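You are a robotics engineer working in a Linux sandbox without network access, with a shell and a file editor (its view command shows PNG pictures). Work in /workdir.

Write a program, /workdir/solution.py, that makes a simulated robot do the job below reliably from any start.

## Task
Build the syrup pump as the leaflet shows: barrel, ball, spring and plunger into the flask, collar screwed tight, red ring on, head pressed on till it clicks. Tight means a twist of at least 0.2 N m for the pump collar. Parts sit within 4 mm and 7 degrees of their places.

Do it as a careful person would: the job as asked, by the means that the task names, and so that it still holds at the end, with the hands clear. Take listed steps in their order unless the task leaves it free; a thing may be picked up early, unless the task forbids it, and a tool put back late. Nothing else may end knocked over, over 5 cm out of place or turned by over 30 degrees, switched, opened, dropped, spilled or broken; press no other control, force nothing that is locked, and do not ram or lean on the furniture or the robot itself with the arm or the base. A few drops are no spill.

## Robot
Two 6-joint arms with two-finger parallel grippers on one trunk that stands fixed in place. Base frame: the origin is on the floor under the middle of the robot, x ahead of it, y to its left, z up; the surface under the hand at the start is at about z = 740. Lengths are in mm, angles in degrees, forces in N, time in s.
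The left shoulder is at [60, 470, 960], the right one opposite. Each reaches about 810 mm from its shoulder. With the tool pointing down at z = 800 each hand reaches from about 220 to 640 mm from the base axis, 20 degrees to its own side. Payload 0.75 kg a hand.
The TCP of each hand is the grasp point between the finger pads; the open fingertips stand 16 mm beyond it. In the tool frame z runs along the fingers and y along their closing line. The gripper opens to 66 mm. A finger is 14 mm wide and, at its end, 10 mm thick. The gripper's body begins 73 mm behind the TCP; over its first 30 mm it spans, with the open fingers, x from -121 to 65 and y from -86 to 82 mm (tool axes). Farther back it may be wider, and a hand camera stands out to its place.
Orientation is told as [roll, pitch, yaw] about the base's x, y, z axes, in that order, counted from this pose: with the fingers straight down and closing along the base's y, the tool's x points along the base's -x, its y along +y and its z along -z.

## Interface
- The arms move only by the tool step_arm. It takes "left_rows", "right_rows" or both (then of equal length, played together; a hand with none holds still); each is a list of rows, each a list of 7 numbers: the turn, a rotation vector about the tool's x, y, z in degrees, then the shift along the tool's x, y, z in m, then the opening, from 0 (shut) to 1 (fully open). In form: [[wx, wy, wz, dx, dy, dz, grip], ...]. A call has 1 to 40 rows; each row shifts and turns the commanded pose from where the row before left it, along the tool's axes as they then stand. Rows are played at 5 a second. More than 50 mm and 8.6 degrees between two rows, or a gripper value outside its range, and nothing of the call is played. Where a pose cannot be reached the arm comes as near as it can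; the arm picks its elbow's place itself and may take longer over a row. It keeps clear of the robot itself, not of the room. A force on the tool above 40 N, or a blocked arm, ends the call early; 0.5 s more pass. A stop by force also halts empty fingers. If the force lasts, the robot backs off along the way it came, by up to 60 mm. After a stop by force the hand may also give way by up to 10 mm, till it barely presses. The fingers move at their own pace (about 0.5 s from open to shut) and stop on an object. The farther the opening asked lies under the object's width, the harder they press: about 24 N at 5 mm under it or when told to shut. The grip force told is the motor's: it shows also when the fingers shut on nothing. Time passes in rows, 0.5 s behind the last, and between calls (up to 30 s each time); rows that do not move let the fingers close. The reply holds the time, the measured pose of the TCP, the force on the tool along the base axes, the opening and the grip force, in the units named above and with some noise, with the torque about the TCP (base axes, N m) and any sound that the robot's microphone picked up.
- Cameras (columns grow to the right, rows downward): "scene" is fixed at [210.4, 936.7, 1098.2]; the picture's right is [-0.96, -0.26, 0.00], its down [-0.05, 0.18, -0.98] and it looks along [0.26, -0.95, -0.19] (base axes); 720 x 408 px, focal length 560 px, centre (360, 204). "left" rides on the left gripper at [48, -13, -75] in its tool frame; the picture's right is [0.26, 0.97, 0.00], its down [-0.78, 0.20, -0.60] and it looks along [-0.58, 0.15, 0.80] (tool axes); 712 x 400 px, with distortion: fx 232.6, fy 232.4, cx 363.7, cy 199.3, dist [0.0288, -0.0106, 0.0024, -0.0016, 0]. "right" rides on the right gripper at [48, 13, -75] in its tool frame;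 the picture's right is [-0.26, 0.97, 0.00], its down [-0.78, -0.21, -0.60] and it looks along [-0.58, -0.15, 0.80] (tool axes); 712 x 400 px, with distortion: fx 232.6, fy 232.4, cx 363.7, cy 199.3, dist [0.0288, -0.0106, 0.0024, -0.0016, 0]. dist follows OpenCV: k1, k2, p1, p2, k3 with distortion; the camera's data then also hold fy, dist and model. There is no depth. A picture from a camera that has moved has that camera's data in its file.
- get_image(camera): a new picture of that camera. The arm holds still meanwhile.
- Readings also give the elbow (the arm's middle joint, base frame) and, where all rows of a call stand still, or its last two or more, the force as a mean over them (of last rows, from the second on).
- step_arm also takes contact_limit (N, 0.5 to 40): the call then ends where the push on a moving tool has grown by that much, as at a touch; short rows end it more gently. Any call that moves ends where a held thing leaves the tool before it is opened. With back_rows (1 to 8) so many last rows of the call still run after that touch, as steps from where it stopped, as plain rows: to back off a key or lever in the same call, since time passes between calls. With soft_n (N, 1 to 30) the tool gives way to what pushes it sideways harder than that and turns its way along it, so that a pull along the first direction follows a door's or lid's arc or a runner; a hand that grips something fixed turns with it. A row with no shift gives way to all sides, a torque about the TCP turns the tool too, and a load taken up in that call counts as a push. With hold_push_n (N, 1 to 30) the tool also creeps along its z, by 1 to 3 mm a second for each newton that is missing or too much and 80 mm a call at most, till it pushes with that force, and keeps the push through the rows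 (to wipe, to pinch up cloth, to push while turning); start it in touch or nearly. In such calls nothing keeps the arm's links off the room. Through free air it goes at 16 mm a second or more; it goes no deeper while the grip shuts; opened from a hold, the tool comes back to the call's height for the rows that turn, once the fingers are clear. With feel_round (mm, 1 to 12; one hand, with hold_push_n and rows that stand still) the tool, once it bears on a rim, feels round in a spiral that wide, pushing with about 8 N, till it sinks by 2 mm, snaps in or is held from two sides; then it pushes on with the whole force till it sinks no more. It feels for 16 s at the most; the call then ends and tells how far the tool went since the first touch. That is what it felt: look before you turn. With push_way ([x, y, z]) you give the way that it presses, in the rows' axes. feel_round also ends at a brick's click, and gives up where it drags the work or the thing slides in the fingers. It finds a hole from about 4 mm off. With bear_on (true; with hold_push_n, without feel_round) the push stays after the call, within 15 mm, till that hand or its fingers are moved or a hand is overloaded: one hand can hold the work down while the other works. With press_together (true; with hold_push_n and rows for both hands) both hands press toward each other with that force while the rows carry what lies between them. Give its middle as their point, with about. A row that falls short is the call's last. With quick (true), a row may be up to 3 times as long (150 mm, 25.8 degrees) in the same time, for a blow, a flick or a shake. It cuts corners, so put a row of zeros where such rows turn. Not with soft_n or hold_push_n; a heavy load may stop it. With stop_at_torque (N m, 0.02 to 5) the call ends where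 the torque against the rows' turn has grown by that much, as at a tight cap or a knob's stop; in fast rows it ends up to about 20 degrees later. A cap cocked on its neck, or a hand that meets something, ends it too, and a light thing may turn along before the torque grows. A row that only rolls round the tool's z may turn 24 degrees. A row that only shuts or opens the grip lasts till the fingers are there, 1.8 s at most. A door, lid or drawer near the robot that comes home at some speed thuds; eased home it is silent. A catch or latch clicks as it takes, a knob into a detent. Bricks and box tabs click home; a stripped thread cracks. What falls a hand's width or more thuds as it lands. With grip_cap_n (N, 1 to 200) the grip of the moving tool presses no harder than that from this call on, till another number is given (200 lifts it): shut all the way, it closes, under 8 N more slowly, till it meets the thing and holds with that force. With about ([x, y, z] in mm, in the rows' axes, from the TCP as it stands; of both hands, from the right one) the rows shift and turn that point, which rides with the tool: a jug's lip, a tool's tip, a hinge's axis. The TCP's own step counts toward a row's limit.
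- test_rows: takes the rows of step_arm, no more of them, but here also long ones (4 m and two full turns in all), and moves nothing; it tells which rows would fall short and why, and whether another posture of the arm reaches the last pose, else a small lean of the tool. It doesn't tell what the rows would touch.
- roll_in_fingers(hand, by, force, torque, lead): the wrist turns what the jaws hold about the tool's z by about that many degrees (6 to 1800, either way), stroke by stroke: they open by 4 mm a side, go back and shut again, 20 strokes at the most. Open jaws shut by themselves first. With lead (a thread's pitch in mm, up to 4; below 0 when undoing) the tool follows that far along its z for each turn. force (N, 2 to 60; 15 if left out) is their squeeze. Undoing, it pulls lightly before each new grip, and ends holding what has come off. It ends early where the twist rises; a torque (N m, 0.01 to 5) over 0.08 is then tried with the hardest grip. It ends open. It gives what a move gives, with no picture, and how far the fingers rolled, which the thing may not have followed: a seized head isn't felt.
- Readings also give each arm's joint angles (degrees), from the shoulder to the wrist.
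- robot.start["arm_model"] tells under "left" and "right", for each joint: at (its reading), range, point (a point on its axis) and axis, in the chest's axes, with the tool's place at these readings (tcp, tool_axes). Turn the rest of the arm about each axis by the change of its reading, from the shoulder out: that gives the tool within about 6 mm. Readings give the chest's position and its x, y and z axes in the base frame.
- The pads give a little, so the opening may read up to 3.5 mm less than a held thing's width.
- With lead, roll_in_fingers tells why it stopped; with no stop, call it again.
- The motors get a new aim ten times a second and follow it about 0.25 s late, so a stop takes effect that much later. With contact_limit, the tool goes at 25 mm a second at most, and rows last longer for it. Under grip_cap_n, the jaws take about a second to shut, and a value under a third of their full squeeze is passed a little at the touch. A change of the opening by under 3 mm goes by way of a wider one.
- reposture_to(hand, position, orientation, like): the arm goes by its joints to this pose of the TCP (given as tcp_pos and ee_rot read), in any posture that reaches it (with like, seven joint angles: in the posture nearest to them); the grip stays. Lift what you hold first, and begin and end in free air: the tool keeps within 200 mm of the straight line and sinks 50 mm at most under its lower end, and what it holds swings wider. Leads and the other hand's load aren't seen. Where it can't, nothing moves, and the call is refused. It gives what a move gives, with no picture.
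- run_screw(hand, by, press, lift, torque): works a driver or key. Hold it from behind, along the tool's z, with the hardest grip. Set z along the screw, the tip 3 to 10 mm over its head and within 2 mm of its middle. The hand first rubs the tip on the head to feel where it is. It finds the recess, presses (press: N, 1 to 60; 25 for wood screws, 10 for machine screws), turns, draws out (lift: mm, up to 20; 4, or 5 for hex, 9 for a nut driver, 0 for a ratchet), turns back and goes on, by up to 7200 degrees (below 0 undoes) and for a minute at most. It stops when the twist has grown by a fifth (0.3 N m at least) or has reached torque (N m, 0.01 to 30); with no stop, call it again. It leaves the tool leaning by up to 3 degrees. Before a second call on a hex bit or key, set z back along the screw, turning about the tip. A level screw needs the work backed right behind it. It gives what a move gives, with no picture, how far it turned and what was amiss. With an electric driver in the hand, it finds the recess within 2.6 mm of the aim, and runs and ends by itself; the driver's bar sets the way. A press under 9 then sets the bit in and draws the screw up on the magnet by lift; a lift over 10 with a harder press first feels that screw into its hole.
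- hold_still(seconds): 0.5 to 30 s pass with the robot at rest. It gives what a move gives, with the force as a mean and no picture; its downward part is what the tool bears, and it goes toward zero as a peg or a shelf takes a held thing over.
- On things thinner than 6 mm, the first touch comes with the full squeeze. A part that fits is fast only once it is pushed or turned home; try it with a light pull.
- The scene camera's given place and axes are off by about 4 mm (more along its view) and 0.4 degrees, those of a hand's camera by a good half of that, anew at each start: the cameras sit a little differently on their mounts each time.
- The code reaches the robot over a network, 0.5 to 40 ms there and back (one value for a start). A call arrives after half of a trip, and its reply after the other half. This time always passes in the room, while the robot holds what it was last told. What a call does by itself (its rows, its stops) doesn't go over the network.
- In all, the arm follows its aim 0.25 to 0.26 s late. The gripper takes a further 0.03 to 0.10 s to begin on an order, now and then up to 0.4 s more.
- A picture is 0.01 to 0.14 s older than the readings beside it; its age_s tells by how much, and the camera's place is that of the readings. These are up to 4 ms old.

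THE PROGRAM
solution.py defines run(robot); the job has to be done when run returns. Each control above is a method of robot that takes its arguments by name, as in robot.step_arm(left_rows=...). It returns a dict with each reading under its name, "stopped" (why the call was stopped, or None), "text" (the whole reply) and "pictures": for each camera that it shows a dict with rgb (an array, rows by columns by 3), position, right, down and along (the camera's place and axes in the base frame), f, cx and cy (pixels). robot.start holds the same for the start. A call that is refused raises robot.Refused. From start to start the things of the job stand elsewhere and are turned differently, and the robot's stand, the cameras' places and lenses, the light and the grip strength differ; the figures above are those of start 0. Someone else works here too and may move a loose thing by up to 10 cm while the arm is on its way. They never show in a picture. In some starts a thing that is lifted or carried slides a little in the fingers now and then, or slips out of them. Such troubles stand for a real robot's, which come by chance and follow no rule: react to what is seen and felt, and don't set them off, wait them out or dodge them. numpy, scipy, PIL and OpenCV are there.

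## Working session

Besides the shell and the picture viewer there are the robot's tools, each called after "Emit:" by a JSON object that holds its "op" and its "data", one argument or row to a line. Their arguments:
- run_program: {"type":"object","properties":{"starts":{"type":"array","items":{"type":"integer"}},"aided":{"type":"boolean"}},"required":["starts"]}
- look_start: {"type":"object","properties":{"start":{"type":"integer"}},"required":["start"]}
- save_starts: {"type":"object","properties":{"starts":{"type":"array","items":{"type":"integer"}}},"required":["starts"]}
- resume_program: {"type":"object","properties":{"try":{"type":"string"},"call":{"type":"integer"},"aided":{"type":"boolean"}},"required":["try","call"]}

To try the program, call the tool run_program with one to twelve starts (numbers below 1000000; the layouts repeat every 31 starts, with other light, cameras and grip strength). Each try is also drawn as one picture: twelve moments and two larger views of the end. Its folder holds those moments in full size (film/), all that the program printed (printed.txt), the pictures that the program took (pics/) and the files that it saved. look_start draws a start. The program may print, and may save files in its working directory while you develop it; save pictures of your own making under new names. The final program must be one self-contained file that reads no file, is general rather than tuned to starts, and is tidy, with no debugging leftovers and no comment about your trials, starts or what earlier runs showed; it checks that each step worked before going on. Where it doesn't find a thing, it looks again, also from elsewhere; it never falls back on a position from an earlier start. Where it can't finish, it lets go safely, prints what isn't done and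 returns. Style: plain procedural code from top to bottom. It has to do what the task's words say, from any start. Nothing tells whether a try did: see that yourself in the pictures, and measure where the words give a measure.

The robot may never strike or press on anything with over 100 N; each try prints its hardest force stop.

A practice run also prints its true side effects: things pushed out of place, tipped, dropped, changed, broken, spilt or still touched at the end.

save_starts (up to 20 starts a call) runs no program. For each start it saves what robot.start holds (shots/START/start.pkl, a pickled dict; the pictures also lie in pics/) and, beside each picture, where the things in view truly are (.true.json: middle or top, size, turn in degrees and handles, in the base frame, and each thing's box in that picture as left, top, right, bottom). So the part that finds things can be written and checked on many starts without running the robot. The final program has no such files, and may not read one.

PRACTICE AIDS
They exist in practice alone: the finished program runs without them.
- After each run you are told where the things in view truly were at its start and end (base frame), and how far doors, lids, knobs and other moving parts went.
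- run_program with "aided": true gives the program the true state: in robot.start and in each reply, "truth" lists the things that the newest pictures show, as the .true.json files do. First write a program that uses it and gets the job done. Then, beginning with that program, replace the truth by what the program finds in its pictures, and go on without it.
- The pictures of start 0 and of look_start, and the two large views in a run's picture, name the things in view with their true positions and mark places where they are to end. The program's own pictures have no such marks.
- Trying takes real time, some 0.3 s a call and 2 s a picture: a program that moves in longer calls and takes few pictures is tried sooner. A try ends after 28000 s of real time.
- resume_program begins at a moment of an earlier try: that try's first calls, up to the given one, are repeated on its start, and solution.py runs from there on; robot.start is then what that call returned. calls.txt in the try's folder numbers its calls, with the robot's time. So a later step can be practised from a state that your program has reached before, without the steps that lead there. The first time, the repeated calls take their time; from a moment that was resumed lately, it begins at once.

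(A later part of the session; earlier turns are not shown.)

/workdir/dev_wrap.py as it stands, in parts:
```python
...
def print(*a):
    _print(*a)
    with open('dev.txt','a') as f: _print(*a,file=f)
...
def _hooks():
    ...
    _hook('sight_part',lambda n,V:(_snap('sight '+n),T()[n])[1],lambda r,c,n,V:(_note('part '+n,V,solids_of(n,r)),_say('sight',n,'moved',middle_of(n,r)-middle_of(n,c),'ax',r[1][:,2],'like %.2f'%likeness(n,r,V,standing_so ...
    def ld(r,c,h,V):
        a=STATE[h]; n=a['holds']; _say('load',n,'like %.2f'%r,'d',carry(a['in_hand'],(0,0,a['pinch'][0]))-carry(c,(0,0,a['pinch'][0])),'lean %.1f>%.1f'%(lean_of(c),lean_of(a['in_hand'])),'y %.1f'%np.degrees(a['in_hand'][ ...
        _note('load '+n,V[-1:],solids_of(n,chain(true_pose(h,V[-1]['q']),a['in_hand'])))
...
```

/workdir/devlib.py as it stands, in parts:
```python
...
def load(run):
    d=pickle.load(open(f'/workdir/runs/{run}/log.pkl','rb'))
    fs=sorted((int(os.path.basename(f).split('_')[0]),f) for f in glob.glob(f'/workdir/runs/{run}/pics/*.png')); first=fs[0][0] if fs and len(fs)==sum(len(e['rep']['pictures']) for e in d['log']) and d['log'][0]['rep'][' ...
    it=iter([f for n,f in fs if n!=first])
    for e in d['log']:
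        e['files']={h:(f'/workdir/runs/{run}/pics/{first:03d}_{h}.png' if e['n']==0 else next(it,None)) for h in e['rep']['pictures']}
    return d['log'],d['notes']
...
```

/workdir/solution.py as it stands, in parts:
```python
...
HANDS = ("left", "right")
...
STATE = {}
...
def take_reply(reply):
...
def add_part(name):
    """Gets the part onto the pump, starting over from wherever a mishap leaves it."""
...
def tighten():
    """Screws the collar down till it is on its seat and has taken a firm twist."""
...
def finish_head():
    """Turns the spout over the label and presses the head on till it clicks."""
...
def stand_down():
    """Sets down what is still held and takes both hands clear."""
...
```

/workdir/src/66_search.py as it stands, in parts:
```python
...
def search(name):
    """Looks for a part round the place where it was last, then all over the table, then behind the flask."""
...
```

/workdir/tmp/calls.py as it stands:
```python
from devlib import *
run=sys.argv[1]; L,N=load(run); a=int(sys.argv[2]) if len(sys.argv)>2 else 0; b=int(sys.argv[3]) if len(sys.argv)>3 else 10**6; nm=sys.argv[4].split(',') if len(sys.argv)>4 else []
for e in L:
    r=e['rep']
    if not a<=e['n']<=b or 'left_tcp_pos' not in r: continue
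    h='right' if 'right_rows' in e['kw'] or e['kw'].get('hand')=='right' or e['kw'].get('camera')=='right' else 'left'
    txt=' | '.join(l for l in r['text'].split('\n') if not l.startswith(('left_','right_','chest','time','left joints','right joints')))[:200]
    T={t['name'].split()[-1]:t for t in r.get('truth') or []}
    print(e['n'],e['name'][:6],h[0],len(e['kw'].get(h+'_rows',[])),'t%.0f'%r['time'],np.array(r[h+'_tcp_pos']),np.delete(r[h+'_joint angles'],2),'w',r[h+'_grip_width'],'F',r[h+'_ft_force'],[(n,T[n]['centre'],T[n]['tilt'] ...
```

```bash
cd /workdir && sed -i 's/def ld(r,c,h,V):/def ld(r,c,h,V,*a_):/; s/_hook(.sight_load.,lambda h,V:STATE/_hook("sight_load",lambda h,V,*a_:STATE/' dev_wrap.py && grep -n "sight_load\|def ld" dev_wrap.py | cut -c1-150; python3 tmp/calls.py 056_start273 524 540 2>&1 | cut -c1-220; grep -n "" runs/056_start273/dev.txt | sed -n '/add head/,$p' | cut -c1-200 | head -40
```

```text
65:    def ld(r,c,h,V,*a_):
68:    _hook("sight_load",lambda h,V,*a_:STATE[h]['in_hand'],ld)
524 step_a l 4 t712 [530.  117.5 794.3] [ 39.   59.8  43.   -6.6  75.8 -51.2] w 38.0 F [10.2, -9.2, -2.3]  
525 step_a l 6 t714 [528.  118.5 769.1] [ 39.   61.3  45.1  -6.5  72.3 -50.6] w 38.0 F [1.1, -0.6, 0.9]  
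526 step_a l 6 t715 [528.7 118.6 759.1] [ 39.   62.7  44.2  -6.7  71.8 -50.2] w 38.0 F [-8.5, 7.5, 2.3]  
527 step_a l 2 t716 [530.  117.2 759.1] [ 39.   62.7  44.2  -6.7  71.4 -50.2] w 20.3 F [0.8, -0.7, 0.3]  
528 step_a l 6 t718 [530.6 116.  784. ] [ 39.   60.3  44.1  -6.5  73.5 -50.5] w 20.3 F [3.7, -1.7, -2.4]  
529 step_a l 1 t719 [530.6 116.  784.2] [ 39.   60.3  44.1  -6.5  73.6 -50.5] w 20.3 F [3.1, -1.7, -3.1]  
531 step_a l 27 t726 [ 569.7  331.4 1016.5] [ 36.7  38.4  70.7 -75.8  92.7 -71.8] w 20.2 F [0.9, -0.4, 2.4]  
532 step_a l 1 t727 [ 569.6  331.5 1016.2] [ 36.7  38.4  70.7 -75.8  92.7 -71.8] w 20.2 F [0.0, -0.5, 0.4]  
534 repost l 0 t728 [ 569.4  331.5 1016. ] [ 36.7  38.4  70.7 -75.7  92.7 -71.8] w 20.2 F [-0.8, -0.7, -1.2]  
535 step_a l 6 t730 [518.4 275.4 981.1] [ 45.1  40.8  73.5 -71.8  98.8 -64.5] w 20.2 F [1.3, -1.1, 1.4]  
536 step_a l 1 t730 [518.  275.7 980.1] [ 45.1  40.9  73.6 -71.9  98.9 -64.4] w 20.2 F [0.4, -0.1, 2.0]  
538 step_a l 4 t733 [547.5 291.3 960. ] [ 41.6  44.5  70.4 -72.8  95.4 -64.6] w 20.2 F [-6.0, 4.9, 1.5]  
539 step_a l 4 t734 [547.8 291.2 949.5] [ 41.6  45.7  70.6 -72.9  95.1 -63.3] w 20.2 F [1.7, -1.2, 2.5]  
540 step_a l 8 t736 [546.4 292.1 937.8] [ 41.6  46.5  71.3 -72.5  94.6 -61.7] w 20.3 F [0.6, -0.7, 2.3]  
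108:[515 694s] == add head
109:[522 705s] sight head moved [ 0.81 -0.87  1.38] ax [0.   0.96 0.28] like 0.43
110:[522 705s] grip left cost 10.4 gap 11.2 pinch (5, 22) tilt 9
111:[530 719s] load head like 0.53 d [ 0.83 -0.01 -1.04] lean 78.9>79.4 y 0.5 w 20.3 <err [ 1.7 -1.9  2. ] tilt 75/75>
112:[530 719s] took head [('left', 20.3, 33.2)]
113:[530 719s] put on head lean 79 angle 345 end 194
114:[537 730s] load head like 0.09 d [-5.98 -0.04  1.88] lean 79.4>78.5 y 0.8 w 20.2 <err [ -4.9 -12.1  14.7] tilt 1/102>
115:[537 730s] pump True d [ 0.54 -0.01  0.65] like 0.55 [-0.  0.  1.]
116:[543 738s] load head like 0.09 d [-2.48  0.48  1.73] lean 78.5>78.0 y 0.7 w 20.3 <err [ -2.9 -10.3  14.5] tilt 1/112>
117:[543 738s] let go head held at [ 0.52  0.74 -4.13] F [-5.6, 5.1, 1.5]
118:[552 748s] pump True d [ 0.08 -0.3   0.43] like 0.47 [-0.  0.  1.]
119:[552 748s] on pump head False at [ -0.64   3.41 209.63] tilt 3.8 yaw -79.2 like 0.08 <true d[ 96.71 163.31] low -0.5 tilt 180 relyaw 44>
120:[559 759s] pump True d [-0.46  0.17 -1.76] like 0.53 [-0.  0.  1.]
121:[559 759s] on pump head False at [  3.43   2.01 211.72] tilt 2.8 yaw -79.8 like 0.01 <true d[ 96.71 163.31] low -0.5 tilt 180 relyaw 44>
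122:the head is not in its place
123:[559 759s] search head
124:[572 778s]   -> [650.11 409.59 754.5 ] ax[ 0.  0. -1.]
125:[580 799s] sight head moved [ 0.04 -0.54  0.93] ax [ 0.  0. -1.] like 0.44
126:[580 799s] grip left cost 29.1 gap 10.0 pinch (5, 22) tilt 55
127:[589 815s] load head like 0.51 d [ 0.36  0.02 -0.45] lean 125.3>124.5 y -0.7 w 20.5 <err [ 3.  -1.6  1.6] tilt 179/178>
128:[589 815s] took head [('left', 20.5, 32.6)]
129:[589 815s] put down left
130:[593 834s] load head like 0.47 d [0.8  0.03 2.87] lean 124.5>130.4 y 0.2 w 20.4 <err [ 1.  -0.9  1.3] tilt 103/103>
131:[597 839s] let go head held at [1.39 0.26 1.37] F [-0.6, -0.8, 1.0]
132:[607 851s] sight head moved [ 6.13  5.85 -1.62] ax [-0.89 -0.36  0.28] like 0.35
133:[607 851s] grip left cost 7.5 gap 30.0 pinch (5, 22) tilt 5
134:[615 864s] load head like 0.31 d [ 0.17  0.12 -0.26] lean 78.8>78.9 y -0.4 w 20.7 <err [ 0.5 -1.2 -0.5] tilt 74/74>
135:[615 864s] took head [('left', 20.7, 32.7)]
136:[615 864s] put on head lean 79 angle 345 end 194
137:[622 877s] load head like 0.35 d [-0.19 -0.03  0.02] lean 78.9>78.9 y -0.4 w 20.7 <err [3.  1.1 2.7] tilt 0/0>
138:[622 877s] pump True d [ 0.3  -0.1   1.71] like 0.51 [-0.    0.01  1.  ]
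139:[632 887s] load head like 0.35 d [ 0.02 -0.03 -0.13] lean 78.9>78.9 y -0.3 w 20.7 <err [2.7 0.4 2.7] tilt 0/0>
140:[632 887s] let go head held at [0.32 0.08 2.59] F [0.1, 0.4, 5.0]
141:[641 897s] pump True d [ 0.3   0.01 -0.26] like 0.50 [-0.    0.01  1.  ]
142:[641 897s] on pump head True at [  0.31   0.62 196.63] tilt 0.2 yaw -20.5 like 0.52 <true d[-0.32  0.67] low 196.5 tilt 0 relyaw 122>
143:[641 897s] == finish head
144:[649 912s] label 218 true -142.0
145:[656 919s] pump True d [-0.53  0.06 -1.84] like 0.51 [-0.    0.01  1.  ]
146:[656 919s] on pump head True at [  0.18   0.2  197.06] tilt 0.1 yaw -20.5 like 0.50 <true d[-0.32  0.67] low 196.5 tilt 0 relyaw 122>
147:[664 934s] !! step_arm snap None
```

```bash
cd /workdir && cat > exp/gen2.py <<'EOF'
def _resume(robot):
    d=_pickle.load(open(f'/workdir/runs/{_RUN}/log.pkl','rb'))
    s=[s for s in d['snaps'] if s[1]==_TAG and s[0]==_CALL][0]
    STATE.clear(); STATE['stand margin']=10.0; STATE.update(s[2]); STATE['robot']=robot
    p=_pickle.load(open(f'/workdir/shots/{_RUN.split("start")[1]}/start.pkl','rb'))['pictures']
    for h in HANDS: STATE[h]['first picture']=p[h]
    take_reply(robot.start)
    e=[e for e in d['log'] if e['n']==_AT][0]
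    for h in HANDS: STATE[h]['command']=e['cal'][h]['command'].copy(); STATE[h]['rows']=np.inf
    for name in _PARTS:
        if name not in STATE['built']: add_part(name)
        if name=='collar': tighten()
        if name=='head': finish_head()
        print(name,'done')
    stand_down()
EOF
(cat src/*.py dev_wrap.py exp/gen2.py; echo "_RUN,_TAG,_CALL,_AT,_PARTS='056_start273','put head',530,532,['head']") > solution.py; python3 -m py_compile solution.py; sed -n 525,540p runs/056_start273/calls.txt | cut -c1-150
```

```text
525 713.5 s step_arm
526 715.2 s step_arm
527 716.3 s step_arm
528 718.0 s step_arm
529 718.8 s step_arm
530 718.8 s get_image
531 726.5 s step_arm
532 727.2 s step_arm
533 727.2 s get_image
534 728.0 s reposture_to
535 729.7 s step_arm
536 730.4 s step_arm
537 730.4 s get_image
538 733.0 s step_arm
539 734.3 s step_arm
540 736.4 s step_arm
```

Emit:
{"op": "resume_program", "data": {
  "try": "056_start273",
  "call": 532,
  "aided": true
}}

```text
start 273: the program ran to its end; ended at 882 s after 99 calls; force stops 0; side effects: none; picture: runs/058_start273/film.png
truly, at the start (base frame, mm): syrup flask middle [555.0, 287.0, 815.0], turned -52.0 degrees; pump barrel middle [575.0, -140.0, 760.0], turned 22.0 degrees; valve ball middle [381.0, 4.0, 754.0], turned 118.0 degrees; pump spring middle [423.0, -44.0, 763.0], turned 96.0 degrees; pump plunger middle [578.0, -28.0, 785.0], turned -87.0 degrees; portion ring middle [455.0, 89.0, 754.0], turned -170.0 degrees; pump collar middle [498.0, -136.0, 758.0], turned -51.0 degrees; pump head middle [549.0, 128.0, 751.0], turned 125.0 degrees; pump parts board middle [473.0, -38.0, 766.0], turned -87.0 degrees
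truly, at the end (base frame, mm): syrup flask middle [555.0, 288.0, 815.0], turned -52.0 degrees; portion ring middle [554.0, 287.0, 903.0], turned -146.0 degrees; pump collar middle [555.0, 288.0, 886.0], turned -7.0 degrees; pump head middle [538.0, 274.0, 945.0], turned -54.0 degrees
the head has shifted in the fingers
the head has shifted in the fingers
head done
```

```bash
cd /workdir && cat runs/058_start273/dev.txt | cut -c1-200; ls runs/058_start273 runs/058_start273/pics | head -60
```

```text
[0 729s] == add head
[0 729s] put on head lean 79 angle 345 end 194
[7 734s] load head like 0.52 d [0.16 0.09 4.35] lean 79.4>123.5 y 0.2 w 20.5 <err [ 2.4 -1.   1.8] tilt 44/44>
[7 734s] pump True d [ 0.62 -0.02  0.52] like 0.51 [ 0.   -0.01  1.  ]
the head has shifted in the fingers
[7 734s] regain
[7 734s] put down left
[10 746s] load head like 0.48 d [0.   0.03 0.02] lean 123.5>123.4 y 0.4 w 20.5 <err [0.9 0.2 1.5] tilt 97/97>
[13 751s] let go head held at [-0.17 -0.89  1.02] F [0.6, -5.8, 1.2]
[22 762s] sight head moved [ 2.15 -4.59 -1.64] ax [0.49 0.86 0.12] like 0.30
[22 762s] grip left cost 6.7 gap 30.0 pinch (5, 22) tilt 0
[31 775s] load head like 0.39 d [-0.78  0.23 -1.12] lean 82.8>84.2 y -1.3 w 20.3 <err [ 0.6 -0.6  0.1] tilt 84/90>
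[31 775s] took head [('left', 20.3, 33.0)]
[31 775s] put on head lean 84 angle 195 end 194
[38 789s] load head like 0.47 d [-0.42 -0.25 -1.24] lean 84.2>98.5 y 0.1 w 20.5 <err [ 2.9 -1.9  1.5] tilt 15/15>
[38 789s] pump True d [ 0.44 -0.3  -0.19] like 0.49 [-0.   -0.02  1.  ]
the head has shifted in the fingers
[38 789s] regain
[38 789s] put on head lean 98 angle 330 end 194
[46 807s] load head like 0.53 d [-0.24  0.06 -0.  ] lean 98.5>98.5 y -0.0 w 20.5 <err [ 3.  -1.3  1.8] tilt 0/0>
[46 807s] pump True d [-0.25  0.21  0.3 ] like 0.53 [ 0.   -0.01  1.  ]
[52 815s] load head like 0.51 d [ 0.01  0.   -0.08] lean 98.5>98.5 y -0.0 w 20.5 <err [ 2.9 -1.4  2.3] tilt 1/1>
[52 815s] let go head held at [ 0.05 -2.25  3.51] F [-4.1, 4.0, 4.7]
[62 827s] pump True d [-0.24 -0.23  0.47] like 0.47 [ 0.   -0.01  1.  ]
[62 827s] on pump head True at [  0.29  -1.3  196.83] tilt 1.1 yaw -30.2 like 0.47 <true d[-0.89 -1.25] low 197.5 tilt 1 relyaw 112>
[62 827s] == finish head
[69 840s] label 217 true -142.0
[77 848s] pump True d [-0.12  0.18 -2.76] like 0.49 [ 0.   -0.01  1.  ]
[77 848s] on pump head True at [ -0.36  -1.64 198.07] tilt 1.0 yaw -30.1 like 0.49 <true d[-0.89 -1.25] low 197.5 tilt 1 relyaw 112>
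[85 863s] !! step_arm snap None
[86 864s] pressed True [-5.7, 1.5, 13.9]
[96 875s] pump True d [0.04 0.3  0.39] like 0.45 [ 0.   -0.01  1.  ]
[96 875s] on pump head True at [ -0.59  -1.75 190.6 ] tilt 0.7 yaw -144.3 like 0.49 <true d[-1.22 -2.54] low 190.5 tilt 1 relyaw -2>
head done
[99 882s] END cpu 24
runs/058_start273:
calls.txt
dev.txt
film
film.png
log.pkl
pics
printed.txt
solution.py

runs/058_start273/pics:
584_left.json
584_left.png
587_left.json
587_left.png
590_left.json
590_left.png
600_left.json
600_left.png
603_left.json
603_left.png
612_left.json
612_left.png
616_left.json
616_left.png
619_left.json
619_left.png
625_left.json
625_left.png
628_left.json
628_left.png
634_left.json
634_left.png
641_left.json
641_left.png
644_left.json
644_left.png
649_left.json
649_left.png
652_left.json
652_left.png
656_left.json
656_left.png
660_left.json
660_left.png
675_left.json
675_left.png
679_left.json
679_left.png
```

View /workdir/runs/058_start273/film.png

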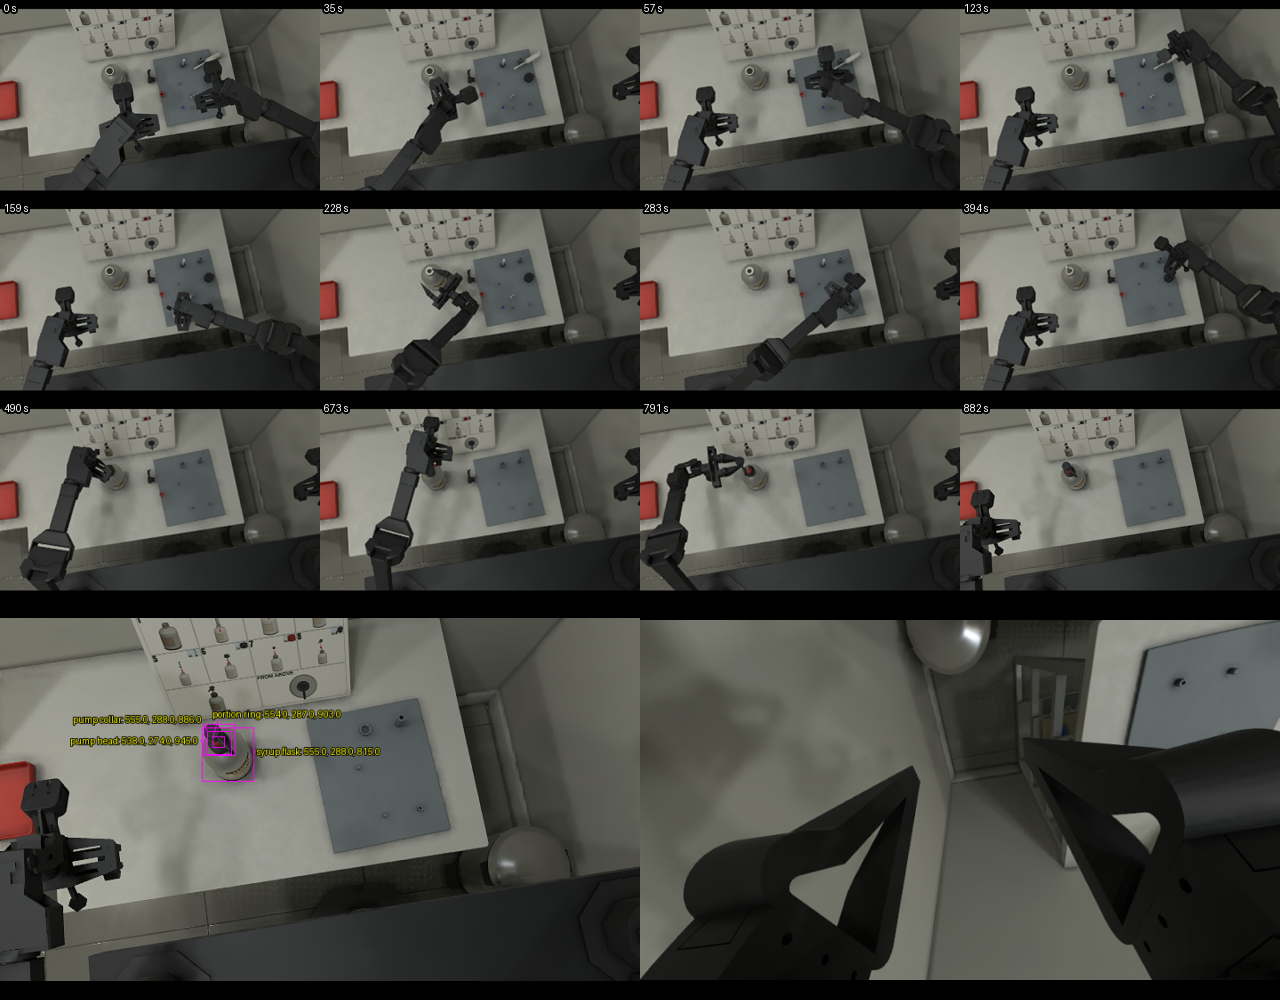

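```bash
cd /workdir && grep -n "^LIKELY" src/*.py; python3 - <<'EOF'
import glob,re,collections
d=collections.defaultdict(list)
for f in glob.glob('runs/0[45]*_start*/dev.txt'):
    L=open(f).read().splitlines()
    for i,l in enumerate(L):
        m=re.search(r'load (\w+) like ([-\d.]+)',l)
        if m and i+1<len(L) and ' pump ' in L[i+1]: d[m[1]].append((float(m[2]),f.split('/')[1]))
for k,v in d.items(): print(k,len(v),sorted(v)[:5])
EOF
python3 tmp/undef.py; cat src/15_shapes.py src/50_room.py src/55_travel.py
```

```text
src/65_find.py:13:LIKELY = 0.22
barrel 92 [(-0.01, '047_start223'), (0.37, '048_start229'), (0.38, '055_start258'), (0.39, '047_start229'), (0.39, '055_start260')]
ball 83 [(0.38, '056_start279'), (0.41, '046_start217'), (0.43, '052_start248'), (0.43, '056_start278'), (0.44, '046_start218')]
spring 83 [(0.36, '052_start253'), (0.37, '055_start268'), (0.39, '046_start212'), (0.39, '052_start248'), (0.41, '052_start254')]
plunger 82 [(0.48, '047_start229'), (0.49, '043_start201'), (0.49, '048_start229'), (0.49, '048_start236'), (0.49, '055_start262')]
collar 83 [(0.53, '046_start218'), (0.53, '046_start222'), (0.56, '046_start217'), (0.57, '047_start228'), (0.57, '055_start259')]
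ring 82 [(0.39, '056_start279'), (0.41, '046_start217'), (0.42, '043_start207'), (0.42, '047_start233'), (0.42, '048_start238')]
head 87 [(0.09, '056_start273'), (0.35, '056_start273'), (0.38, '046_start220'), (0.39, '052_start251'), (0.39, '056_start278')]


# ---------------------------------------------------------------- the parts' shapes

def turned(*corners):
    """A solid turned about z, from the corners (radius, height) of its section, counter-clockwise."""
    return np.array(corners, float), (np.zeros(3), np.eye(3))


def rod(start, end, radius):
    along = np.subtract(end, start)
    length = np.linalg.norm(along)
    return turned((0, 0), (radius, 0), (radius, length), (0, length))[0], (np.array(start, float), frame_on(along))


SHAPES = {
    "flask": [turned((0, 0), (47.5, 0), (47.5, 98), (45.1, 108), (37.5, 119), (16.7, 132), (16.7, 150), (12.5, 150),
                     (12.5, 100), (0, 100))],
    "barrel": [turned((0, 0), (4, 0), (4, 60), (11.75, 68), (11.75, 135), (16, 135), (16, 138), (10.4, 138),
                      (9, 136.5), (9, 72), (0, 72))],
    "ball": [turned(*[(6 * np.sin(a), 6 - 6 * np.cos(a)) for a in np.linspace(0, np.pi, 13)])],
    "spring": [turned((6.3, 0), (7.6, 0), (7.6, 30), (6.3, 30))],
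    "plunger": [turned((0, 0), (8.5, 0), (8.5, 10.5), (5, 10.5), (5, 73), (4, 74), (0, 74))],
    "collar": [turned((18, 0), (21.5, 0), (21.5, 20), (5.65, 20), (5.65, 17), (18, 17))],
    "ring": [turned((5.7, 0), (11, 0), (11, 13), (5.7, 13))],
    "head": [turned((5.3, 0), (11, 0), (11, 17), (16, 17), (16, 27), (14, 29), (0, 29), (0, 12), (5.3, 12)),
             rod((14, 0, 21.5), (47, 0, 20.8), 3.75), rod((46, 0, 21.3), (52.5, 0, 10.3), 3.7)],
}
HEIGHT = {name: solids[0][0][:, 1].max() for name, solids in SHAPES.items()}


def solids_of(name, pose):
    return [(profile, chain(pose, local)) for profile, local in SHAPES[name]]


def middle_of(name, pose):
    return carry(pose, (0, 0, HEIGHT[name] / 2))


def inside_profile(profile, r, z):
    a, b = profile, np.roll(profile, -1, 0)
    a, b = a[a[:, 1] != b[:, 1]], b[a[:, 1] != b[:, 1]]
    share = (z[..., None] - a[:, 1]) / (b[:, 1] - a[:, 1])
    return ((share >= 0) & (share < 1) & (r[..., None] < a[:, 0] + share * (b[:, 0] - a[:, 0]))).sum(-1) % 2 == 1


def distance_to(solid, points):
    """How far each point is from the solid; below zero inside it."""
    profile, (place, axes) = solid
    local = (points - place) @ axes
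    spots = np.column_stack([np.hypot(local[:, 0], local[:, 1]), local[:, 2]])
    steps = np.roll(profile, -1, 0) - profile
    offsets = spots[:, None] - profile
    shares = np.clip((offsets * steps).sum(2) / (steps * steps).sum(1), 0, 1)
    distance = np.linalg.norm(offsets - shares[..., None] * steps, axis=2).min(1)
    return np.where(inside_profile(profile, *spots.T), -distance, distance)


def surface_points(solids, spacing):
    points = []
    for profile, pose in solids:
        for a, b in zip(profile, np.roll(profile, -1, 0)):
            for r, z in np.linspace(a, b, int(np.linalg.norm(b - a) / spacing) + 1, endpoint=False):
                points.append(carry(pose, r * circle(4 * int(np.ceil(1.6 * r / spacing)) or 1) + z * UP))
    return np.vstack(points)


SURFACE = {name: surface_points(solids, 1.5) for name, solids in SHAPES.items()}



# ---------------------------------------------------------------- keeping clear of things

HOLDERS = ((105, 5, 13, 8), (105, -75, 8, 45), (20, 40, 4.5, 11), (-100, 5, 4.5, 11), (-100, -75, 6.5, 12))
LEAFLET_HALF_WIDTH, LEAFLET_DEPTH, LEAFLET_HEIGHT = 210.0, 198.0, 267.0
LEAFLET_SLOPE = np.array([0.5, 0.0, 0.866])
STAND_FRONT, STAND_UNDERSIDE, STAND_TOP = 180.0, 766.0, 850.0


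def box_points(low, high, spacing):
    lines = [np.linspace(a, b, int((b - a) / spacing) + 2) for a, b in zip(low, high)]
    grid = np.stack(np.meshgrid(*lines), -1).reshape(-1, 3)
    return grid[((grid == low) | (grid == high)).any(1)]


def finger_points():
    points = []
    for z in (17, 13, 8, 2, -5, -13, -22, -31, -40, -50, -62, -73):
        low = np.interp(z, [-60, 17], [-29, -1.5])
        high = np.interp(z, [-73, -58, -43, -38, 17], [20, 28, 28, 20, 9])
        inner, outer = np.interp(z, [-60, 17], [7, 0]), np.interp(z, [-40, 17], [27.5, 4])
        points += [(x, y, z) for x in np.linspace(low, high, 3 if z > 0 else 4) for y in (inner, outer)]
    return np.array(points)


FINGER_POINTS = finger_points()
BODY_POINTS = np.vstack([box_points((-29, -80, -106), (24, 80, -74), 18), box_points((-116, -30, -130), (-70, 30, -92), 20),
                         box_points((-28, -28, -215), (28, 28, -120), 28)])
CAMERA_POINTS = box_points((42, -23, -93), (63, -4, -73), 11)


def board_pose():
    return np.r_[STATE["board"][:2], BOARD_Z], about_z(STATE["board"][2])


def past_board_edge(points):
    place, axes = board_pose()
    return (abs(((points - place) @ axes)[..., :2]) - BOARD_HALF).max(-1)


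def sure_corner():
    """The table's own edges aren't known, but it reaches at least as far to the front and right as the board."""
    return carry(board_pose(), np.c_[BOARD_HALF * [[-1, -1], [-1, 1], [1, -1]], np.zeros(3)]).min(0)


def overhang(points):
    """How far the points may lie beyond the table's edge."""
    return (sure_corner() - points)[..., :2].max(-1)


def floor_under(points):
    return np.where(past_board_edge(points) < 0, BOARD_Z, TABLE_Z)


def holders():
    return [rod(*carry(board_pose(), [(x, y, 0), (x, y, height)]), radius) for x, y, radius, height in HOLDERS]


def standing_solids(but=()):
    return holders() + [solid for name, pose in STATE["things"].items() if name not in but
                        for solid in solids_of(name, pose)]


def leaflet_distance(points):
    if STATE["leaflet"] is None:
        return np.full(len(points), 100.0)
    place, axes = STATE["leaflet"]
    x, y, z = ((points - place) @ axes).T
    front = z * LEAFLET_SLOPE[0] - x * LEAFLET_SLOPE[2]
    return np.max([front, abs(y) - LEAFLET_HALF_WIDTH, z - LEAFLET_HEIGHT, x - LEAFLET_DEPTH], 0)


def floor_distance(points):
    return np.minimum(points[:, 2] - TABLE_Z, np.maximum(points[:, 2] - BOARD_Z, past_board_edge(points)))


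def gap_to(solids, points, radii=0.0, enough=30.0):
    """The least distance from balls round these points to the solids, as far as it is under enough."""
    radii = np.broadcast_to(radii, len(points))
    for solid in solids:
        profile, (place, axes) = solid
        middle = profile[:, 1].max() / 2
        near = np.linalg.norm(points - place - middle * axes[:, 2], axis=1) - radii \
            < np.hypot(profile[:, 0].max(), middle) + enough
        if near.any():
            enough = min(enough, (distance_to(solid, points[near]) - radii[near]).min())
    return enough


def hand_points(hand, width):
    """Balls that cover the hand, the fingers' first, in the tool's axes, with their radii."""
    fingers = np.vstack([on_finger(FINGER_POINTS, width, side) for side in (-1, 1)])
    body = np.vstack([BODY_POINTS, CAMERA_POINTS * [1, SIDE[hand], 1]])
    return np.vstack([fingers, body]), np.repeat([0.0, 3.0], [len(fingers), len(body)])


def arm_points(hand, q, width):
    """Balls that cover the hand and the forearm, with their radii."""
    elbow, wrist, axes, _ = links(hand, q + joint_error(hand, q))
    points, radii = hand_points(hand, width)
    points = carry((wrist + WRIST_TO_TCP * axes[:, 2], axes), points)
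    return np.vstack([points, np.linspace(wrist, elbow, 9)]), np.r_[radii, np.full(9, 40.0)]


def arm_gaps(hand, q, width, solids, load=None):
    """How far the arm, with the points of its load, is from the things, and how far from the table."""
    points, radii = arm_points(hand, q, width)
    if load is not None:
        points, radii = np.vstack([points, carry(true_pose(hand, q), load)]), np.r_[radii, np.zeros(len(load))]
    x, _, z = points.T
    stand = np.max([x - STAND_FRONT - STATE["stand margin"], STAND_UNDERSIDE - z, z - STAND_TOP], 0)
    room = (np.minimum(leaflet_distance(points) - np.where(radii > 0, 8, 2), stand) - radii).min()
    return gap_to(solids, points, radii, min(room, 30.0)), (floor_distance(points) - radii).min()


# ---------------------------------------------------------------- getting about

PARK = np.array([18.0, -12.0, 112.0, 0.0, 81.0, 18.0])
REST = np.array([0.0, -18.0, 106.0, 0.0, 92.0, 0.0])


def reachable(hand, pose, margin=0.0):
    """The readings for this pose, or None where the arm can't take it."""
    q = joints_for(hand, *pose)
    return q if joint_margin(q) > margin else None


def posture_cost(q):
    """Low for readings that are far from the joints' limits."""
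    return max(14 - joint_margin(q), 0) / 6 + abs(q[3]) / 150 + abs(q[5]) / 150


def load_of(hand):
    """Points, in the tool's axes, on what the hand holds."""
    arm = STATE[hand]
    return surface_points(solids_of(arm["holds"], arm["in_hand"]), 12) if arm["holds"] else None


def is_clear(hand, path, width, solids, load=None, things=6.0, table=4.0):
    for q in path:
        if joint_margin(q) < -3:
            return False
        to_things, to_table = arm_gaps(hand, q, width, solids, load)
        if to_things < things or to_table < table:
            return False
    return True


def plan_way(hand, start, goal, width, solids, load):
    """The stops of a move by the joints that keeps clear of everything, or None."""
    def leg(a, b, wide):
        path = joint_path(hand, a, b, 14)
        places = np.array([forward(hand, q)[0] for q in path])
        margins = np.min([0.3 * np.linalg.norm(places - place, axis=1) + gap for place, gap in ends], 0)
        return all(is_clear(hand, [q], width, solids, load, margin, margin)
                   for q, margin in zip(path, np.minimum(margins, wide)))

    def lifted(q, wide):
        place, axes = forward(hand, q)
        stops = [q + k * np.array([0, -1, bend, 0, 0, 0]) for bend in (0, 0.7, -0.7) for k in (3, 7, 13, 22, 34)]
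        stops += [inverse(hand, place + length * way, axes) for length in (35, 80) for way in (UP, -axes[:, 2])]
        return [q] + [stop for stop in stops if leg(q, stop, wide)]

    ends = [(forward(hand, q)[0], min(*arm_gaps(hand, q, width, solids, load), 12) - 4) for q in (start, goal)]
    for wide in (22, 9) if ends[1][1] > -3 else ():
        if leg(start, goal, wide):
            return [goal]
        outs, backs = lifted(start, wide), lifted(goal, wide)
        for i, j in sorted(np.ndindex(len(outs), len(backs)),
                           key=lambda pair: abs(outs[pair[0]] - start).sum() + abs(backs[pair[1]] - goal).sum()):
            if leg(outs[i], backs[j], wide):
                return [outs[i]] * (i > 0) + [backs[j]] + [goal] * (j > 0)
    return None


def travel(hand, goal):
    """Takes the arm through free air to these readings."""
    arm = STATE[hand]
    if arm["rows"] > 70:
        renew_command(hand)
    stops = plan_way(hand, arm["q"], goal, arm["width"], standing_solids(), load_of(hand))
    if stops is None:
        raise Trouble(f"the {hand} arm finds no clear way")
    legs = zip([arm["q"]] + stops, stops)
    stopped = follow(hand, [q for a, b in legs for q in joint_path(hand, a, b, 25 if arm["holds"] else 35)])
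    if not stopped and abs(arm["q"] - goal).max() > 4.5:
        lose_command(hand)
        stopped = "it fell short"
    if stopped:
        raise Trouble(f"the {hand} arm was stopped on its way: {stopped}")


def park(hand):
    if abs(STATE[hand]["q"] - PARK).max() > 3:
        travel(hand, PARK)


def way_out(hand, tool, width, solids, load=None):
    """The straight shift that best takes the hand from this pose into free air, after the room it has on the way."""
    level = unit(np.cross(UP, tool[1][:, 1]))
    ways = [UP, -tool[1][:, 2]] + [unit(rise * UP + side * level) for rise in (2, 0.8, 0.2) for side in (-1, 1)]
    found = []
    for rank, way in enumerate(ways):
        room = 4.0
        for length in range(7, 100, 7):
            q = reachable(hand, moved(tool, length * way), -1)
            if q is None:
                break
            gap = min(arm_gaps(hand, q, width, solids, load))
            room = min(room, gap)
            if length > 30 and gap > 12:
                found.append((room - 0.05 * rank, length * way))
                break
        if found and found[-1][0] > 3.5:
            break
    return best_of(found)[0] if found else (-1.0, 15 * UP)


def back_off(hand):
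    """Takes the hand straight out from among the things."""
    arm, tool = STATE[hand], tool_pose(hand)
    solids, load = standing_solids(), load_of(hand)
    if min(arm_gaps(hand, arm["q"], arm["width"], solids, load)) < 12:
        move_straight(hand, moved(tool, way_out(hand, tool, arm["width"], solids, load)[1]), 5)


def reach_in(hand, tool, width):
    """Brings the open fingers straight in to this pose."""
    arm = STATE[hand]
    shift = way_out(hand, tool, width, standing_solids())[1]
    if arm["grip"] > width:
        set_grip(hand, width)
    travel(hand, joints_for(hand, *moved(tool, shift)))
    if arm["grip"] < width:
        set_grip(hand, width)
    move_straight(hand, moved(tool, 9 * unit(shift)), 5)
    if settle(hand, moved(tool, 9 * unit(shift)), level=1.5, height=4, tries=4)[2] > -6:
        move_straight(hand, tool, 2)
        miss = settle(hand, tool, level=1.5, height=1.8)
        tips = floor_distance(carry(tool_pose(hand), hand_points(hand, width)[0])).min()
        if np.hypot(*miss[:2]) < 3.5 and abs(miss[2]) < (6.5 if tips < 5 else 4.5):
            return
    raise Trouble(f"something is in the way of the {hand} hand")


def two_looks(hand, tool, solids, blockers):
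    """Two views of the solids from near this pose of the tool, as full and as far apart as can be."""
    arm, blank = STATE[hand], blank_view(hand)
    middle = np.mean([carry(pose, (0, 0, profile[:, 1].max())) for profile, pose in solids], 0)
    stands = []
    for shift in np.vstack([radius * circle(12) + lift * UP for radius, lift in ((38, 0), (34, 24), (16, 10), (45, 60))]):
        q = reachable(hand, moved(tool, shift), 1)
        if q is not None and is_clear(hand, [q], arm["width"], standing_solids(), load_of(hand), 8, 8):
            view = dict(blank, pose=camera_pose(hand, q))
            stands.append((len(edges_seen(view, solids, blockers)[0]), q, view["pose"][0] - middle))
    if not stands:
        raise Trouble(f"the {hand} hand has no room to look")
    most = best_of(stands)[0][0] + 1
    pairs = [((min(a[0], b[0]) + 0.3 * (a[0] + b[0])) / most + angle_between(a[2], b[2]) / 35, a[1], b[1])
             for a in stands for b in stands]
    views = []
    for q in sorted(best_of(pairs)[0][1:], key=lambda q: -forward(hand, q)[0][2]):
        travel(hand, q)
        views.append(look(hand))
    return views


def look_from(hand, eye, target):
    """A view of the target with the camera at eye, or None if the arm can't get there."""
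    arm, blank = STATE[hand], blank_view(hand)
    camera, options = blank["pose"][0], []
    for angle in range(0, 360, 15):
        for tilt in (-35, -20, 0, 20, 40):
            axes = about_z(angle) @ about_y(180 - tilt)
            way = unit(target - eye) @ axes
            aside = angle_between(way, (0, 0, 55) - camera)
            q = reachable(hand, (eye - axes @ camera, axes), 2) if aside < 22 else None
            cone = carry((camera + 200 * way, frame_on(way)), 22 * circle(6))
            if q is not None and sample(blank["free"], project(blank, cone)).min() > 0.99:
                options.append((aside / 10 + posture_cost(q) + abs(q - arm["q"]).max() / 100, q))
    for _, q in cheapest_first(options):
        if is_clear(hand, [q], arm["width"], standing_solids(), load_of(hand), 12, 12) \
                and plan_way(hand, arm["q"], q, arm["width"], standing_solids(), load_of(hand)):
            travel(hand, q)
            return look(hand)
    return None
```

```bash
cd /workdir && cat src/60_grasp.py
```

```text
# ---------------------------------------------------------------- choosing grips

# Where on its axis a part may be pinched: the height, its width there and what speaks against it.
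PINCHES = {"barrel": ((108, 23.5, 0), (122, 23.5, 0.5), (88, 23.5, 1), (48, 8, 3), (25, 8, 5), (9, 8, 8)),
           "ball": ((6, 12, 0),), "spring": ((22, 15.2, 0), (8, 15.2, 0.3), (15, 15.2, 1.5)),
           "plunger": ((60, 10, 0), (42, 10, 2)), "collar": ((10, 43, 0),), "ring": ((6.5, 22, 0),),
           "head": ((22, 32, 0), (5, 22, 2))}
PAD = np.array([3.0, 0.0, 9.0])

# Heights of a part's lower end over the flask's foot: where it belongs, where it first meets the pump,
# and the span in which it may be let go.
SEAT = {"barrel": 15, "ball": 86, "spring": 99, "plunger": 129, "collar": 136, "ring": 156.3, "head": 190}
ENTRY = {"barrel": 150, "ball": 153, "spring": 153, "plunger": 153, "collar": 203.3, "ring": 203.3, "head": 203.3}
LET_GO = {"barrel": (25, 71), "ball": (151, 161), "spring": (135, 145), "plunger": (131, 141), "collar": (143, 145),
          "ring": (159, 189), "head": (194, 198)}
UNFASTENED = {"collar": 8, "head": 6}

# The ways to set a part down: which of its own directions points down, and what speaks against it.
SET_DOWN = {"barrel": [((1, 0, -0.065), 0)], "ball": [((0, 0, -1), 0)], "spring": [((0, 0, -1), 0), ((1, 0, 0), 10)],
            "plunger": [((0, 0, -1), 0), ((1, 0, 0.055), 5)], "collar": [((0, 0, -1), 0), ((1, 0, 0), 7)],
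            "ring": [((0, 0, -1), 0), ((1, 0, 0), 7)],
            "head": [((0, 0, -1), 0), ((0.2, 0.96, -0.2), 6), ((0.2, -0.96, -0.2), 6), ((0, 1, 0.12), 9), ((0, -1, 0.12), 9),
                     ((-0.7, 0.7, -0.25), 12), ((-0.7, -0.7, -0.25), 12), ((0, 0, 1), 25)]}
BOTH_REACH = np.array([345.0, 20.0, 0.0])


def resting(name, down, angle):
    """The part's pose with its middle over the origin, lying on a floor at height zero."""
    axes = about_z(angle) @ frame_on(-np.array(down, float)).T
    place = -HEIGHT[name] / 2 * axes[:, 2]
    return np.r_[place[:2], -(SURFACE[name] @ axes[2]).min()], axes


def on_pump(height, angle=0.0):
    return STATE["things"]["flask"][0] + height * UP, about_z(angle)


def is_over_pump(place):
    return np.linalg.norm((place - on_pump(0)[0])[:2]) < 12


def pump_solids(but=()):
    """The flask and what shows of the parts already on it."""
    return [solid for name in ["flask"] + STATE["built"] if name in STATE["things"] and name not in but
            for solid in solids_of(name, STATE["things"][name])]


def unchecked_solids():
    """The part that has been let go on the pump and is still to be looked at."""
    return [solid for name in STATE["unchecked"] for solid in solids_of(name, STATE["things"][name])]


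def in_front_of(name):
    """What may hide a part; of the pump, also the dark inside of the barrel."""
    bore = [rod(on_pump(90)[0], on_pump(151)[0], 9)] if "barrel" in STATE["built"] else []
    return standing_solids(but=(name,)) + bore


def tool_for(pose, in_hand):
    """The tool's pose that gives the held part this pose."""
    axes = pose[1] @ in_hand[1].T
    return pose[0] - axes @ in_hand[0], axes


def lean_of(in_hand):
    """The angle from the fingers to the held part's axis: 0 as when taken from straight above,
    more than 0 with the camera on the upper side."""
    axis = in_hand[1][:, 2]
    return np.degrees(np.arctan2(axis[0], -axis[2]))


def lean_cost(name, lean):
    """What speaks against this lean: the hand's camera can't tell how deep in the fingers a crosswise spring sits."""
    return (name != "barrel") * abs(lean) / 25 + (name == "spring") * max(abs(lean - 15) - 38, 0) / 4


def ways_held(name, in_hand):
    """The poses in the hand that come to the same for this part; a round part's x points away from the hand."""
    if name == "head":
        return [in_hand]
    ways, axis = [], in_hand[1][:, 2]
    if name == "ball":
        uprights = [about_y(-lean) @ -UP for lean in (0, -12, 12, -24, 24)]
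    else:
        uprights = [axis, -axis] if name in ("spring", "ring") else [axis]
    for z in uprights:
        x = unit(np.cross([0, 1, 0], z))
        x = x if x[2] >= 0 else -x
        ways.append((middle_of(name, in_hand) - HEIGHT[name] / 2 * z, np.column_stack([x, np.cross(z, x), z])))
    return ways


def let_go_height(name, in_hand, width):
    """How low the part can be brought before the fingers come too near the pump; None if that is too high."""
    points, radii = (np.concatenate(part) for part in zip(*[hand_points("left", width + more) for more in (0, 12)]))
    for height in np.arange(LET_GO[name][0], LET_GO[name][1] + 1, 2):
        if gap_to(pump_solids(), carry(tool_for(on_pump(height), in_hand), points), radii, 3) > 1.8:
            return height
    return None


def way_onto_pump(name, in_hand, width, margin):
    """How the left hand best brings the part on: (cost, pose in the hand, heading, height to let go), or None."""
    options = []
    for way in ways_held(name, in_hand):
        height = let_go_height(name, way, width) if -52 < lean_of(way) < 125 else None
        for angle in range(0, 360, 15) if height else ():
            path = [reachable("left", tool_for(on_pump(z, angle), way), margin) for z in (height, ENTRY[name] + 16)]
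            if path[0] is not None and path[1] is not None and abs(path[0] - path[1]).max() < 60:
                options.append((max(map(posture_cost, path)) + lean_cost(name, lean_of(way)), way, angle, height, path))
    others = standing_solids(but=["flask", name] + STATE["built"])
    for *plan, path in cheapest_first(options)[:20]:
        if is_clear("left", path, width + 12, others, None, 2 + margin, 2 + margin) \
                and is_clear("left", path, width + 12, pump_solids(), None, 1, 1):
            return plan
    return None


def ways_down(name, in_hand):
    """The ways to set the held part down, each as (cost, pose in the hand, which of its directions points down)."""
    ways = []
    for way in ways_held(name, in_hand):
        for down, cost in SET_DOWN[name]:
            tool = tool_for(resting(name, down, 0), way)
            tilt, points = angle_between(tool[1][:, 2], -UP), carry(tool, hand_points("left", 40)[0])
            if tilt < 56 and points[:, 2].min() > -4 and points[2 * len(FINGER_POINTS):, 2].min() > 5:
                ways.append((cost + tilt / 15 + 6 * abs(tool[1][2, 1]), way, down))
    return ways


def grip_options(hand, name, pose, pinch):
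    """Tool poses within reach that would pinch the part across its axis, each after its cost."""
    height, width, against = pinch
    axis, centre = pose[1][:, 2], carry(pose, (0, 0, height))
    level = unit(np.cross(UP, axis) + 1e-6 * heading(bearing(centre - shoulder(hand)) + 90))
    tips = np.vstack([on_finger(FINGER_POINTS[:18], width + 9, side) for side in (-1, 1)])
    options = []
    for around in range(0, 360, 10 if abs(axis[2]) > 0.5 else 4):
        across = turn(around * axis) @ level
        if abs(across[2]) > 0.65:
            continue
        down = unit(across[2] * across - UP)
        for tilt in range(-60, 61, 5):
            along = turn(tilt * across) @ down
            axes = np.column_stack([np.cross(across, along), across, along])
            place = centre - axes @ PAD
            short = max(1.5 - floor_distance(carry((place, axes), tips)).min(), 0) / -along[2]
            q = reachable(hand, (place - short * along, axes)) if short < 4.6 + width / 9 else None
            if q is not None:
                cost = against + abs(tilt) / 12 + 8 * abs(across[2]) + short / 3 + posture_cost(q)
                options.append((cost, (place - short * along, axes)))
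    return options


def grip_gap(hand, name, own, tool, width, opening):
    """The room that a grip on the solids own, and the way in to it, leave to other things; 0 if it can't be done."""
    others = standing_solids(but=(name,))

    def room(stops):
        least = np.inf
        for shift, apart in stops:
            q = reachable(hand, moved(tool, shift), -1)
            if q is None:
                return 0
            to_things, to_table = arm_gaps(hand, q, apart, others)
            points, radii = arm_points(hand, q, apart)
            least = min(least, to_things, 2 * (floor_distance(points) - radii)[2 * len(FINGER_POINTS):].min(),
                        past_board_edge(points[points[:, 2] < BOARD_Z + 1]).min(initial=30))
            if least < 1.5 or to_table < 1 or gap_to(own, points, radii, 4) < min((apart - width) / 2 - 1, 2):
                return 0
        return least

    at_part = room([(0, opening), (0, width)])
    return at_part and min(at_part, max(room([(length * way, opening) for length in (12, 24, 40)])
                                        for way in (UP, -tool[1][:, 2])))


def cost_onward(hand, name, in_hand, width, detour):
    """What it still takes to get a part held like this onto the pump; detour is the cost of setting it down first."""
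    plan = way_onto_pump(name, in_hand, width, 5) if hand == "left" else None
    return plan[0] if plan else detour + min([way[0] for way in ways_down(name, in_hand)], default=np.inf)


def choose_grip(name, pose, detour, like=None):
    """The best grip on the part, or None. With like, an earlier choice, one near to that is preferred."""
    options = []
    for hand in HANDS if detour < np.inf else ("left",):
        for pinch in PINCHES[name]:
            for cost, tool in grip_options(hand, name, pose, pinch):
                if like:
                    cost += 2 * (hand != like["hand"]) + min(np.linalg.norm(turn_of(tool[1].T @ like["tool"][1])) / 12, 2)
                options.append((cost + (detour if hand == "right" else 0), cost, hand, tool, pinch))
    best, onward, own = {"cost": np.inf}, {}, solids_of(name, pose)
    for least, cost, hand, tool, (height, width, _) in cheapest_first(options):
        if least >= best["cost"]:
            break
        in_hand = relative(tool, pose)
        key = hand, height, round(lean_of(in_hand) / 5), round(in_hand[1][1, 0] * 4) * (name == "head")
        if key not in onward:
            onward[key] = cost_onward(hand, name, in_hand, width, detour)
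        for opening, narrow in ((width + 9, 2), (min(width + 16, FULL_OPEN), 0)):
            gap = grip_gap(hand, name, own, tool, width, opening) if cost + onward[key] < best["cost"] else 0
            if not gap:
                break
            total = cost + onward[key] + narrow + max(14 - gap, 0) / 2.5 + 2 * max(4 - gap, 0)
            if total < best["cost"]:
                best = {"cost": total, "hand": hand, "tool": tool, "pinch": (height, width), "opening": opening, "gap": gap}
    return best if best["cost"] < np.inf else None


def along_with(name):
    """The names of the things that move when this one does."""
    names = ["flask"] + STATE["built"] + STATE["unchecked"] if name == "flask" else [name]
    return [name for name in names if name in STATE["things"]]


def shift_thing(name, shift):
    for other in along_with(name):
        STATE["things"][other] = moved(STATE["things"][other], shift)


def push_from(name, shift):
    """The hand and the tool's pose from which shut fingertips can best give the thing this shift, or None."""
    things, way, options = STATE["things"], unit(shift), []
    own = [solid for other in along_with(name) for solid in solids_of(other, things[other])]
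    centre = carry(things[name], (0, 0, PINCHES[name][0][0] if name in PINCHES else 0))
    leans = [(0, 0)] + [(tilt, aside) for tilt in (14, 28, 42, 56) for aside in (0, 40, -40, 75, -75, 110, -110, 145, -145)]
    for hand, (tilt, aside), angle in [(hand, lean, angle) for hand in HANDS for lean in leans for angle in range(0, 360, 30)]:
        axes = about_z(bearing(centre - shoulder(hand)) + aside) @ about_y(180 - tilt) @ about_z(angle)
        points = hand_points(hand, 0)[0] @ axes.T
        place = np.r_[centre[:2], floor_under(centre) + (15 if name == "flask" else 3)] - points[points[:, 2].argmin()]
        q = reachable(hand, (place, axes))
        if q is not None:
            options.append((tilt / 15 + posture_cost(q) + 2 * abs(way @ axes[:, 1]), hand, place, axes, points))
    for _, hand, place, axes, points in cheapest_first(options):
        tips = points[:, 2] < points[:, 2].min() + 20
        while gap_to(own, place + points[tips]) < 7:
            place = place - 3 * way
        path = [reachable(hand, (place + share * (shift + 7 * way), axes)) for share in (0, 0.33, 0.67, 1)]
        if gap_to(own, place + points) > 6.9 and all(q is not None for q in path) \
                and is_clear(hand, path, 0, standing_solids(but=along_with(name)), None, 3, 2) \
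                and way_out(hand, (place, axes), 0, standing_solids())[0] > 2:
            return hand, (place, axes)
    return None


def choose_shove(name, detour):
    """How to free a part that can't be gripped: what to shove, its shift, the hand and the tool's first pose."""
    for shoved, length in ((name, 30), (name, 55), ("flask", 30), ("flask", 45), (name, 80)):
        points, options = carry(STATE["things"][shoved], SURFACE[shoved][::10]), []
        for shift in length * circle(12):
            swept = np.vstack([points + share * shift for share in (0.33, 0.67, 1)])
            free = min(gap_to(standing_solids(but=along_with(shoved)), swept), leaflet_distance(swept).min(),
                       floor_distance(swept).min() + 2) > 0
            push = free and overhang(swept).max() < max(overhang(points).max(), -10) and push_from(shoved, shift)
            shift_thing(shoved, shift)
            grip = push and choose_grip(name, STATE["things"][name], detour)
            shift_thing(shoved, -shift)
            if grip:
                options.append((grip["cost"], shoved, shift, *push))
        if options:
            return cheapest_first(options)[0][1:]
    STATE["stand margin"] = 0.0
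    raise Trouble(f"there is no way to get at the {name}")


def free_spots():
    """Places on the table and the board with room round them, each after its cost."""
    spots = shifts_within((105, 180, 0), 15) + [max(sure_corner()[0], 240) + 135, BOTH_REACH[1], 0]
    spots[:, 2] = floor_under(spots)
    room = np.min([distance_to(solid, spots + 5 * UP) for solid in standing_solids()], 0)
    costs = np.linalg.norm((spots - BOTH_REACH)[:, :2], axis=1) / 50 + np.maximum(75 - room, 0) / 12
    return cheapest_first([(cost, spot) for cost, spot in zip(costs, spots) if abs(past_board_edge(spot)) > 18])


def choose_place(hand):
    """Where the hand best sets its part down for the left hand to take: (the part's pose, its pose in the hand)."""
    arm = STATE[hand]
    name, width, spots, options = arm["holds"], arm["pinch"][1], free_spots()[:180], []
    as_held = (45, arm["in_hand"], tuple(arm["in_hand"][1][2]))
    for cost, way, down in ways_down(name, arm["in_hand"]) + [as_held]:
        for angle in range(0, 360, 20):
            rest = resting(name, down, angle)
            for more, spot in spots:
                q = reachable(hand, tool_for(moved(rest, spot), way), 2)
                if q is not None:
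                    options.append((cost + more + posture_cost(q), moved(rest, spot), way, down))
    found = []
    for cost, pose, way, down in cheapest_first(options):
        if found and cost + 3 > cheapest_first(found)[0][0]:
            break
        tried = [other for _, other, _, side in found if side == down]
        alike = any(np.linalg.norm(pose[0] - other[0]) < 40 and np.trace(pose[1].T @ other[1]) > 2 for other in tried)
        if alike or len(tried) > 8:
            continue
        points, tool = carry(pose, SURFACE[name][::20]), tool_for(pose, way)
        edge = past_board_edge(points)
        if (edge.max() < -5 or edge.min() > 12) and overhang(points).max() < -8 and gap_to(standing_solids(), points) > 20 \
                and grip_gap(hand, name, [], moved(tool, 5 * UP), width, width + 12) > 6:
            grip = choose_grip(name, pose, np.inf)
            found.append((cost + (grip["cost"] if grip else 30), pose, way, down))
    if not found:
        raise Trouble(f"there is no place to set the {name} down")
    return cheapest_first(found)[0][1:3]
```

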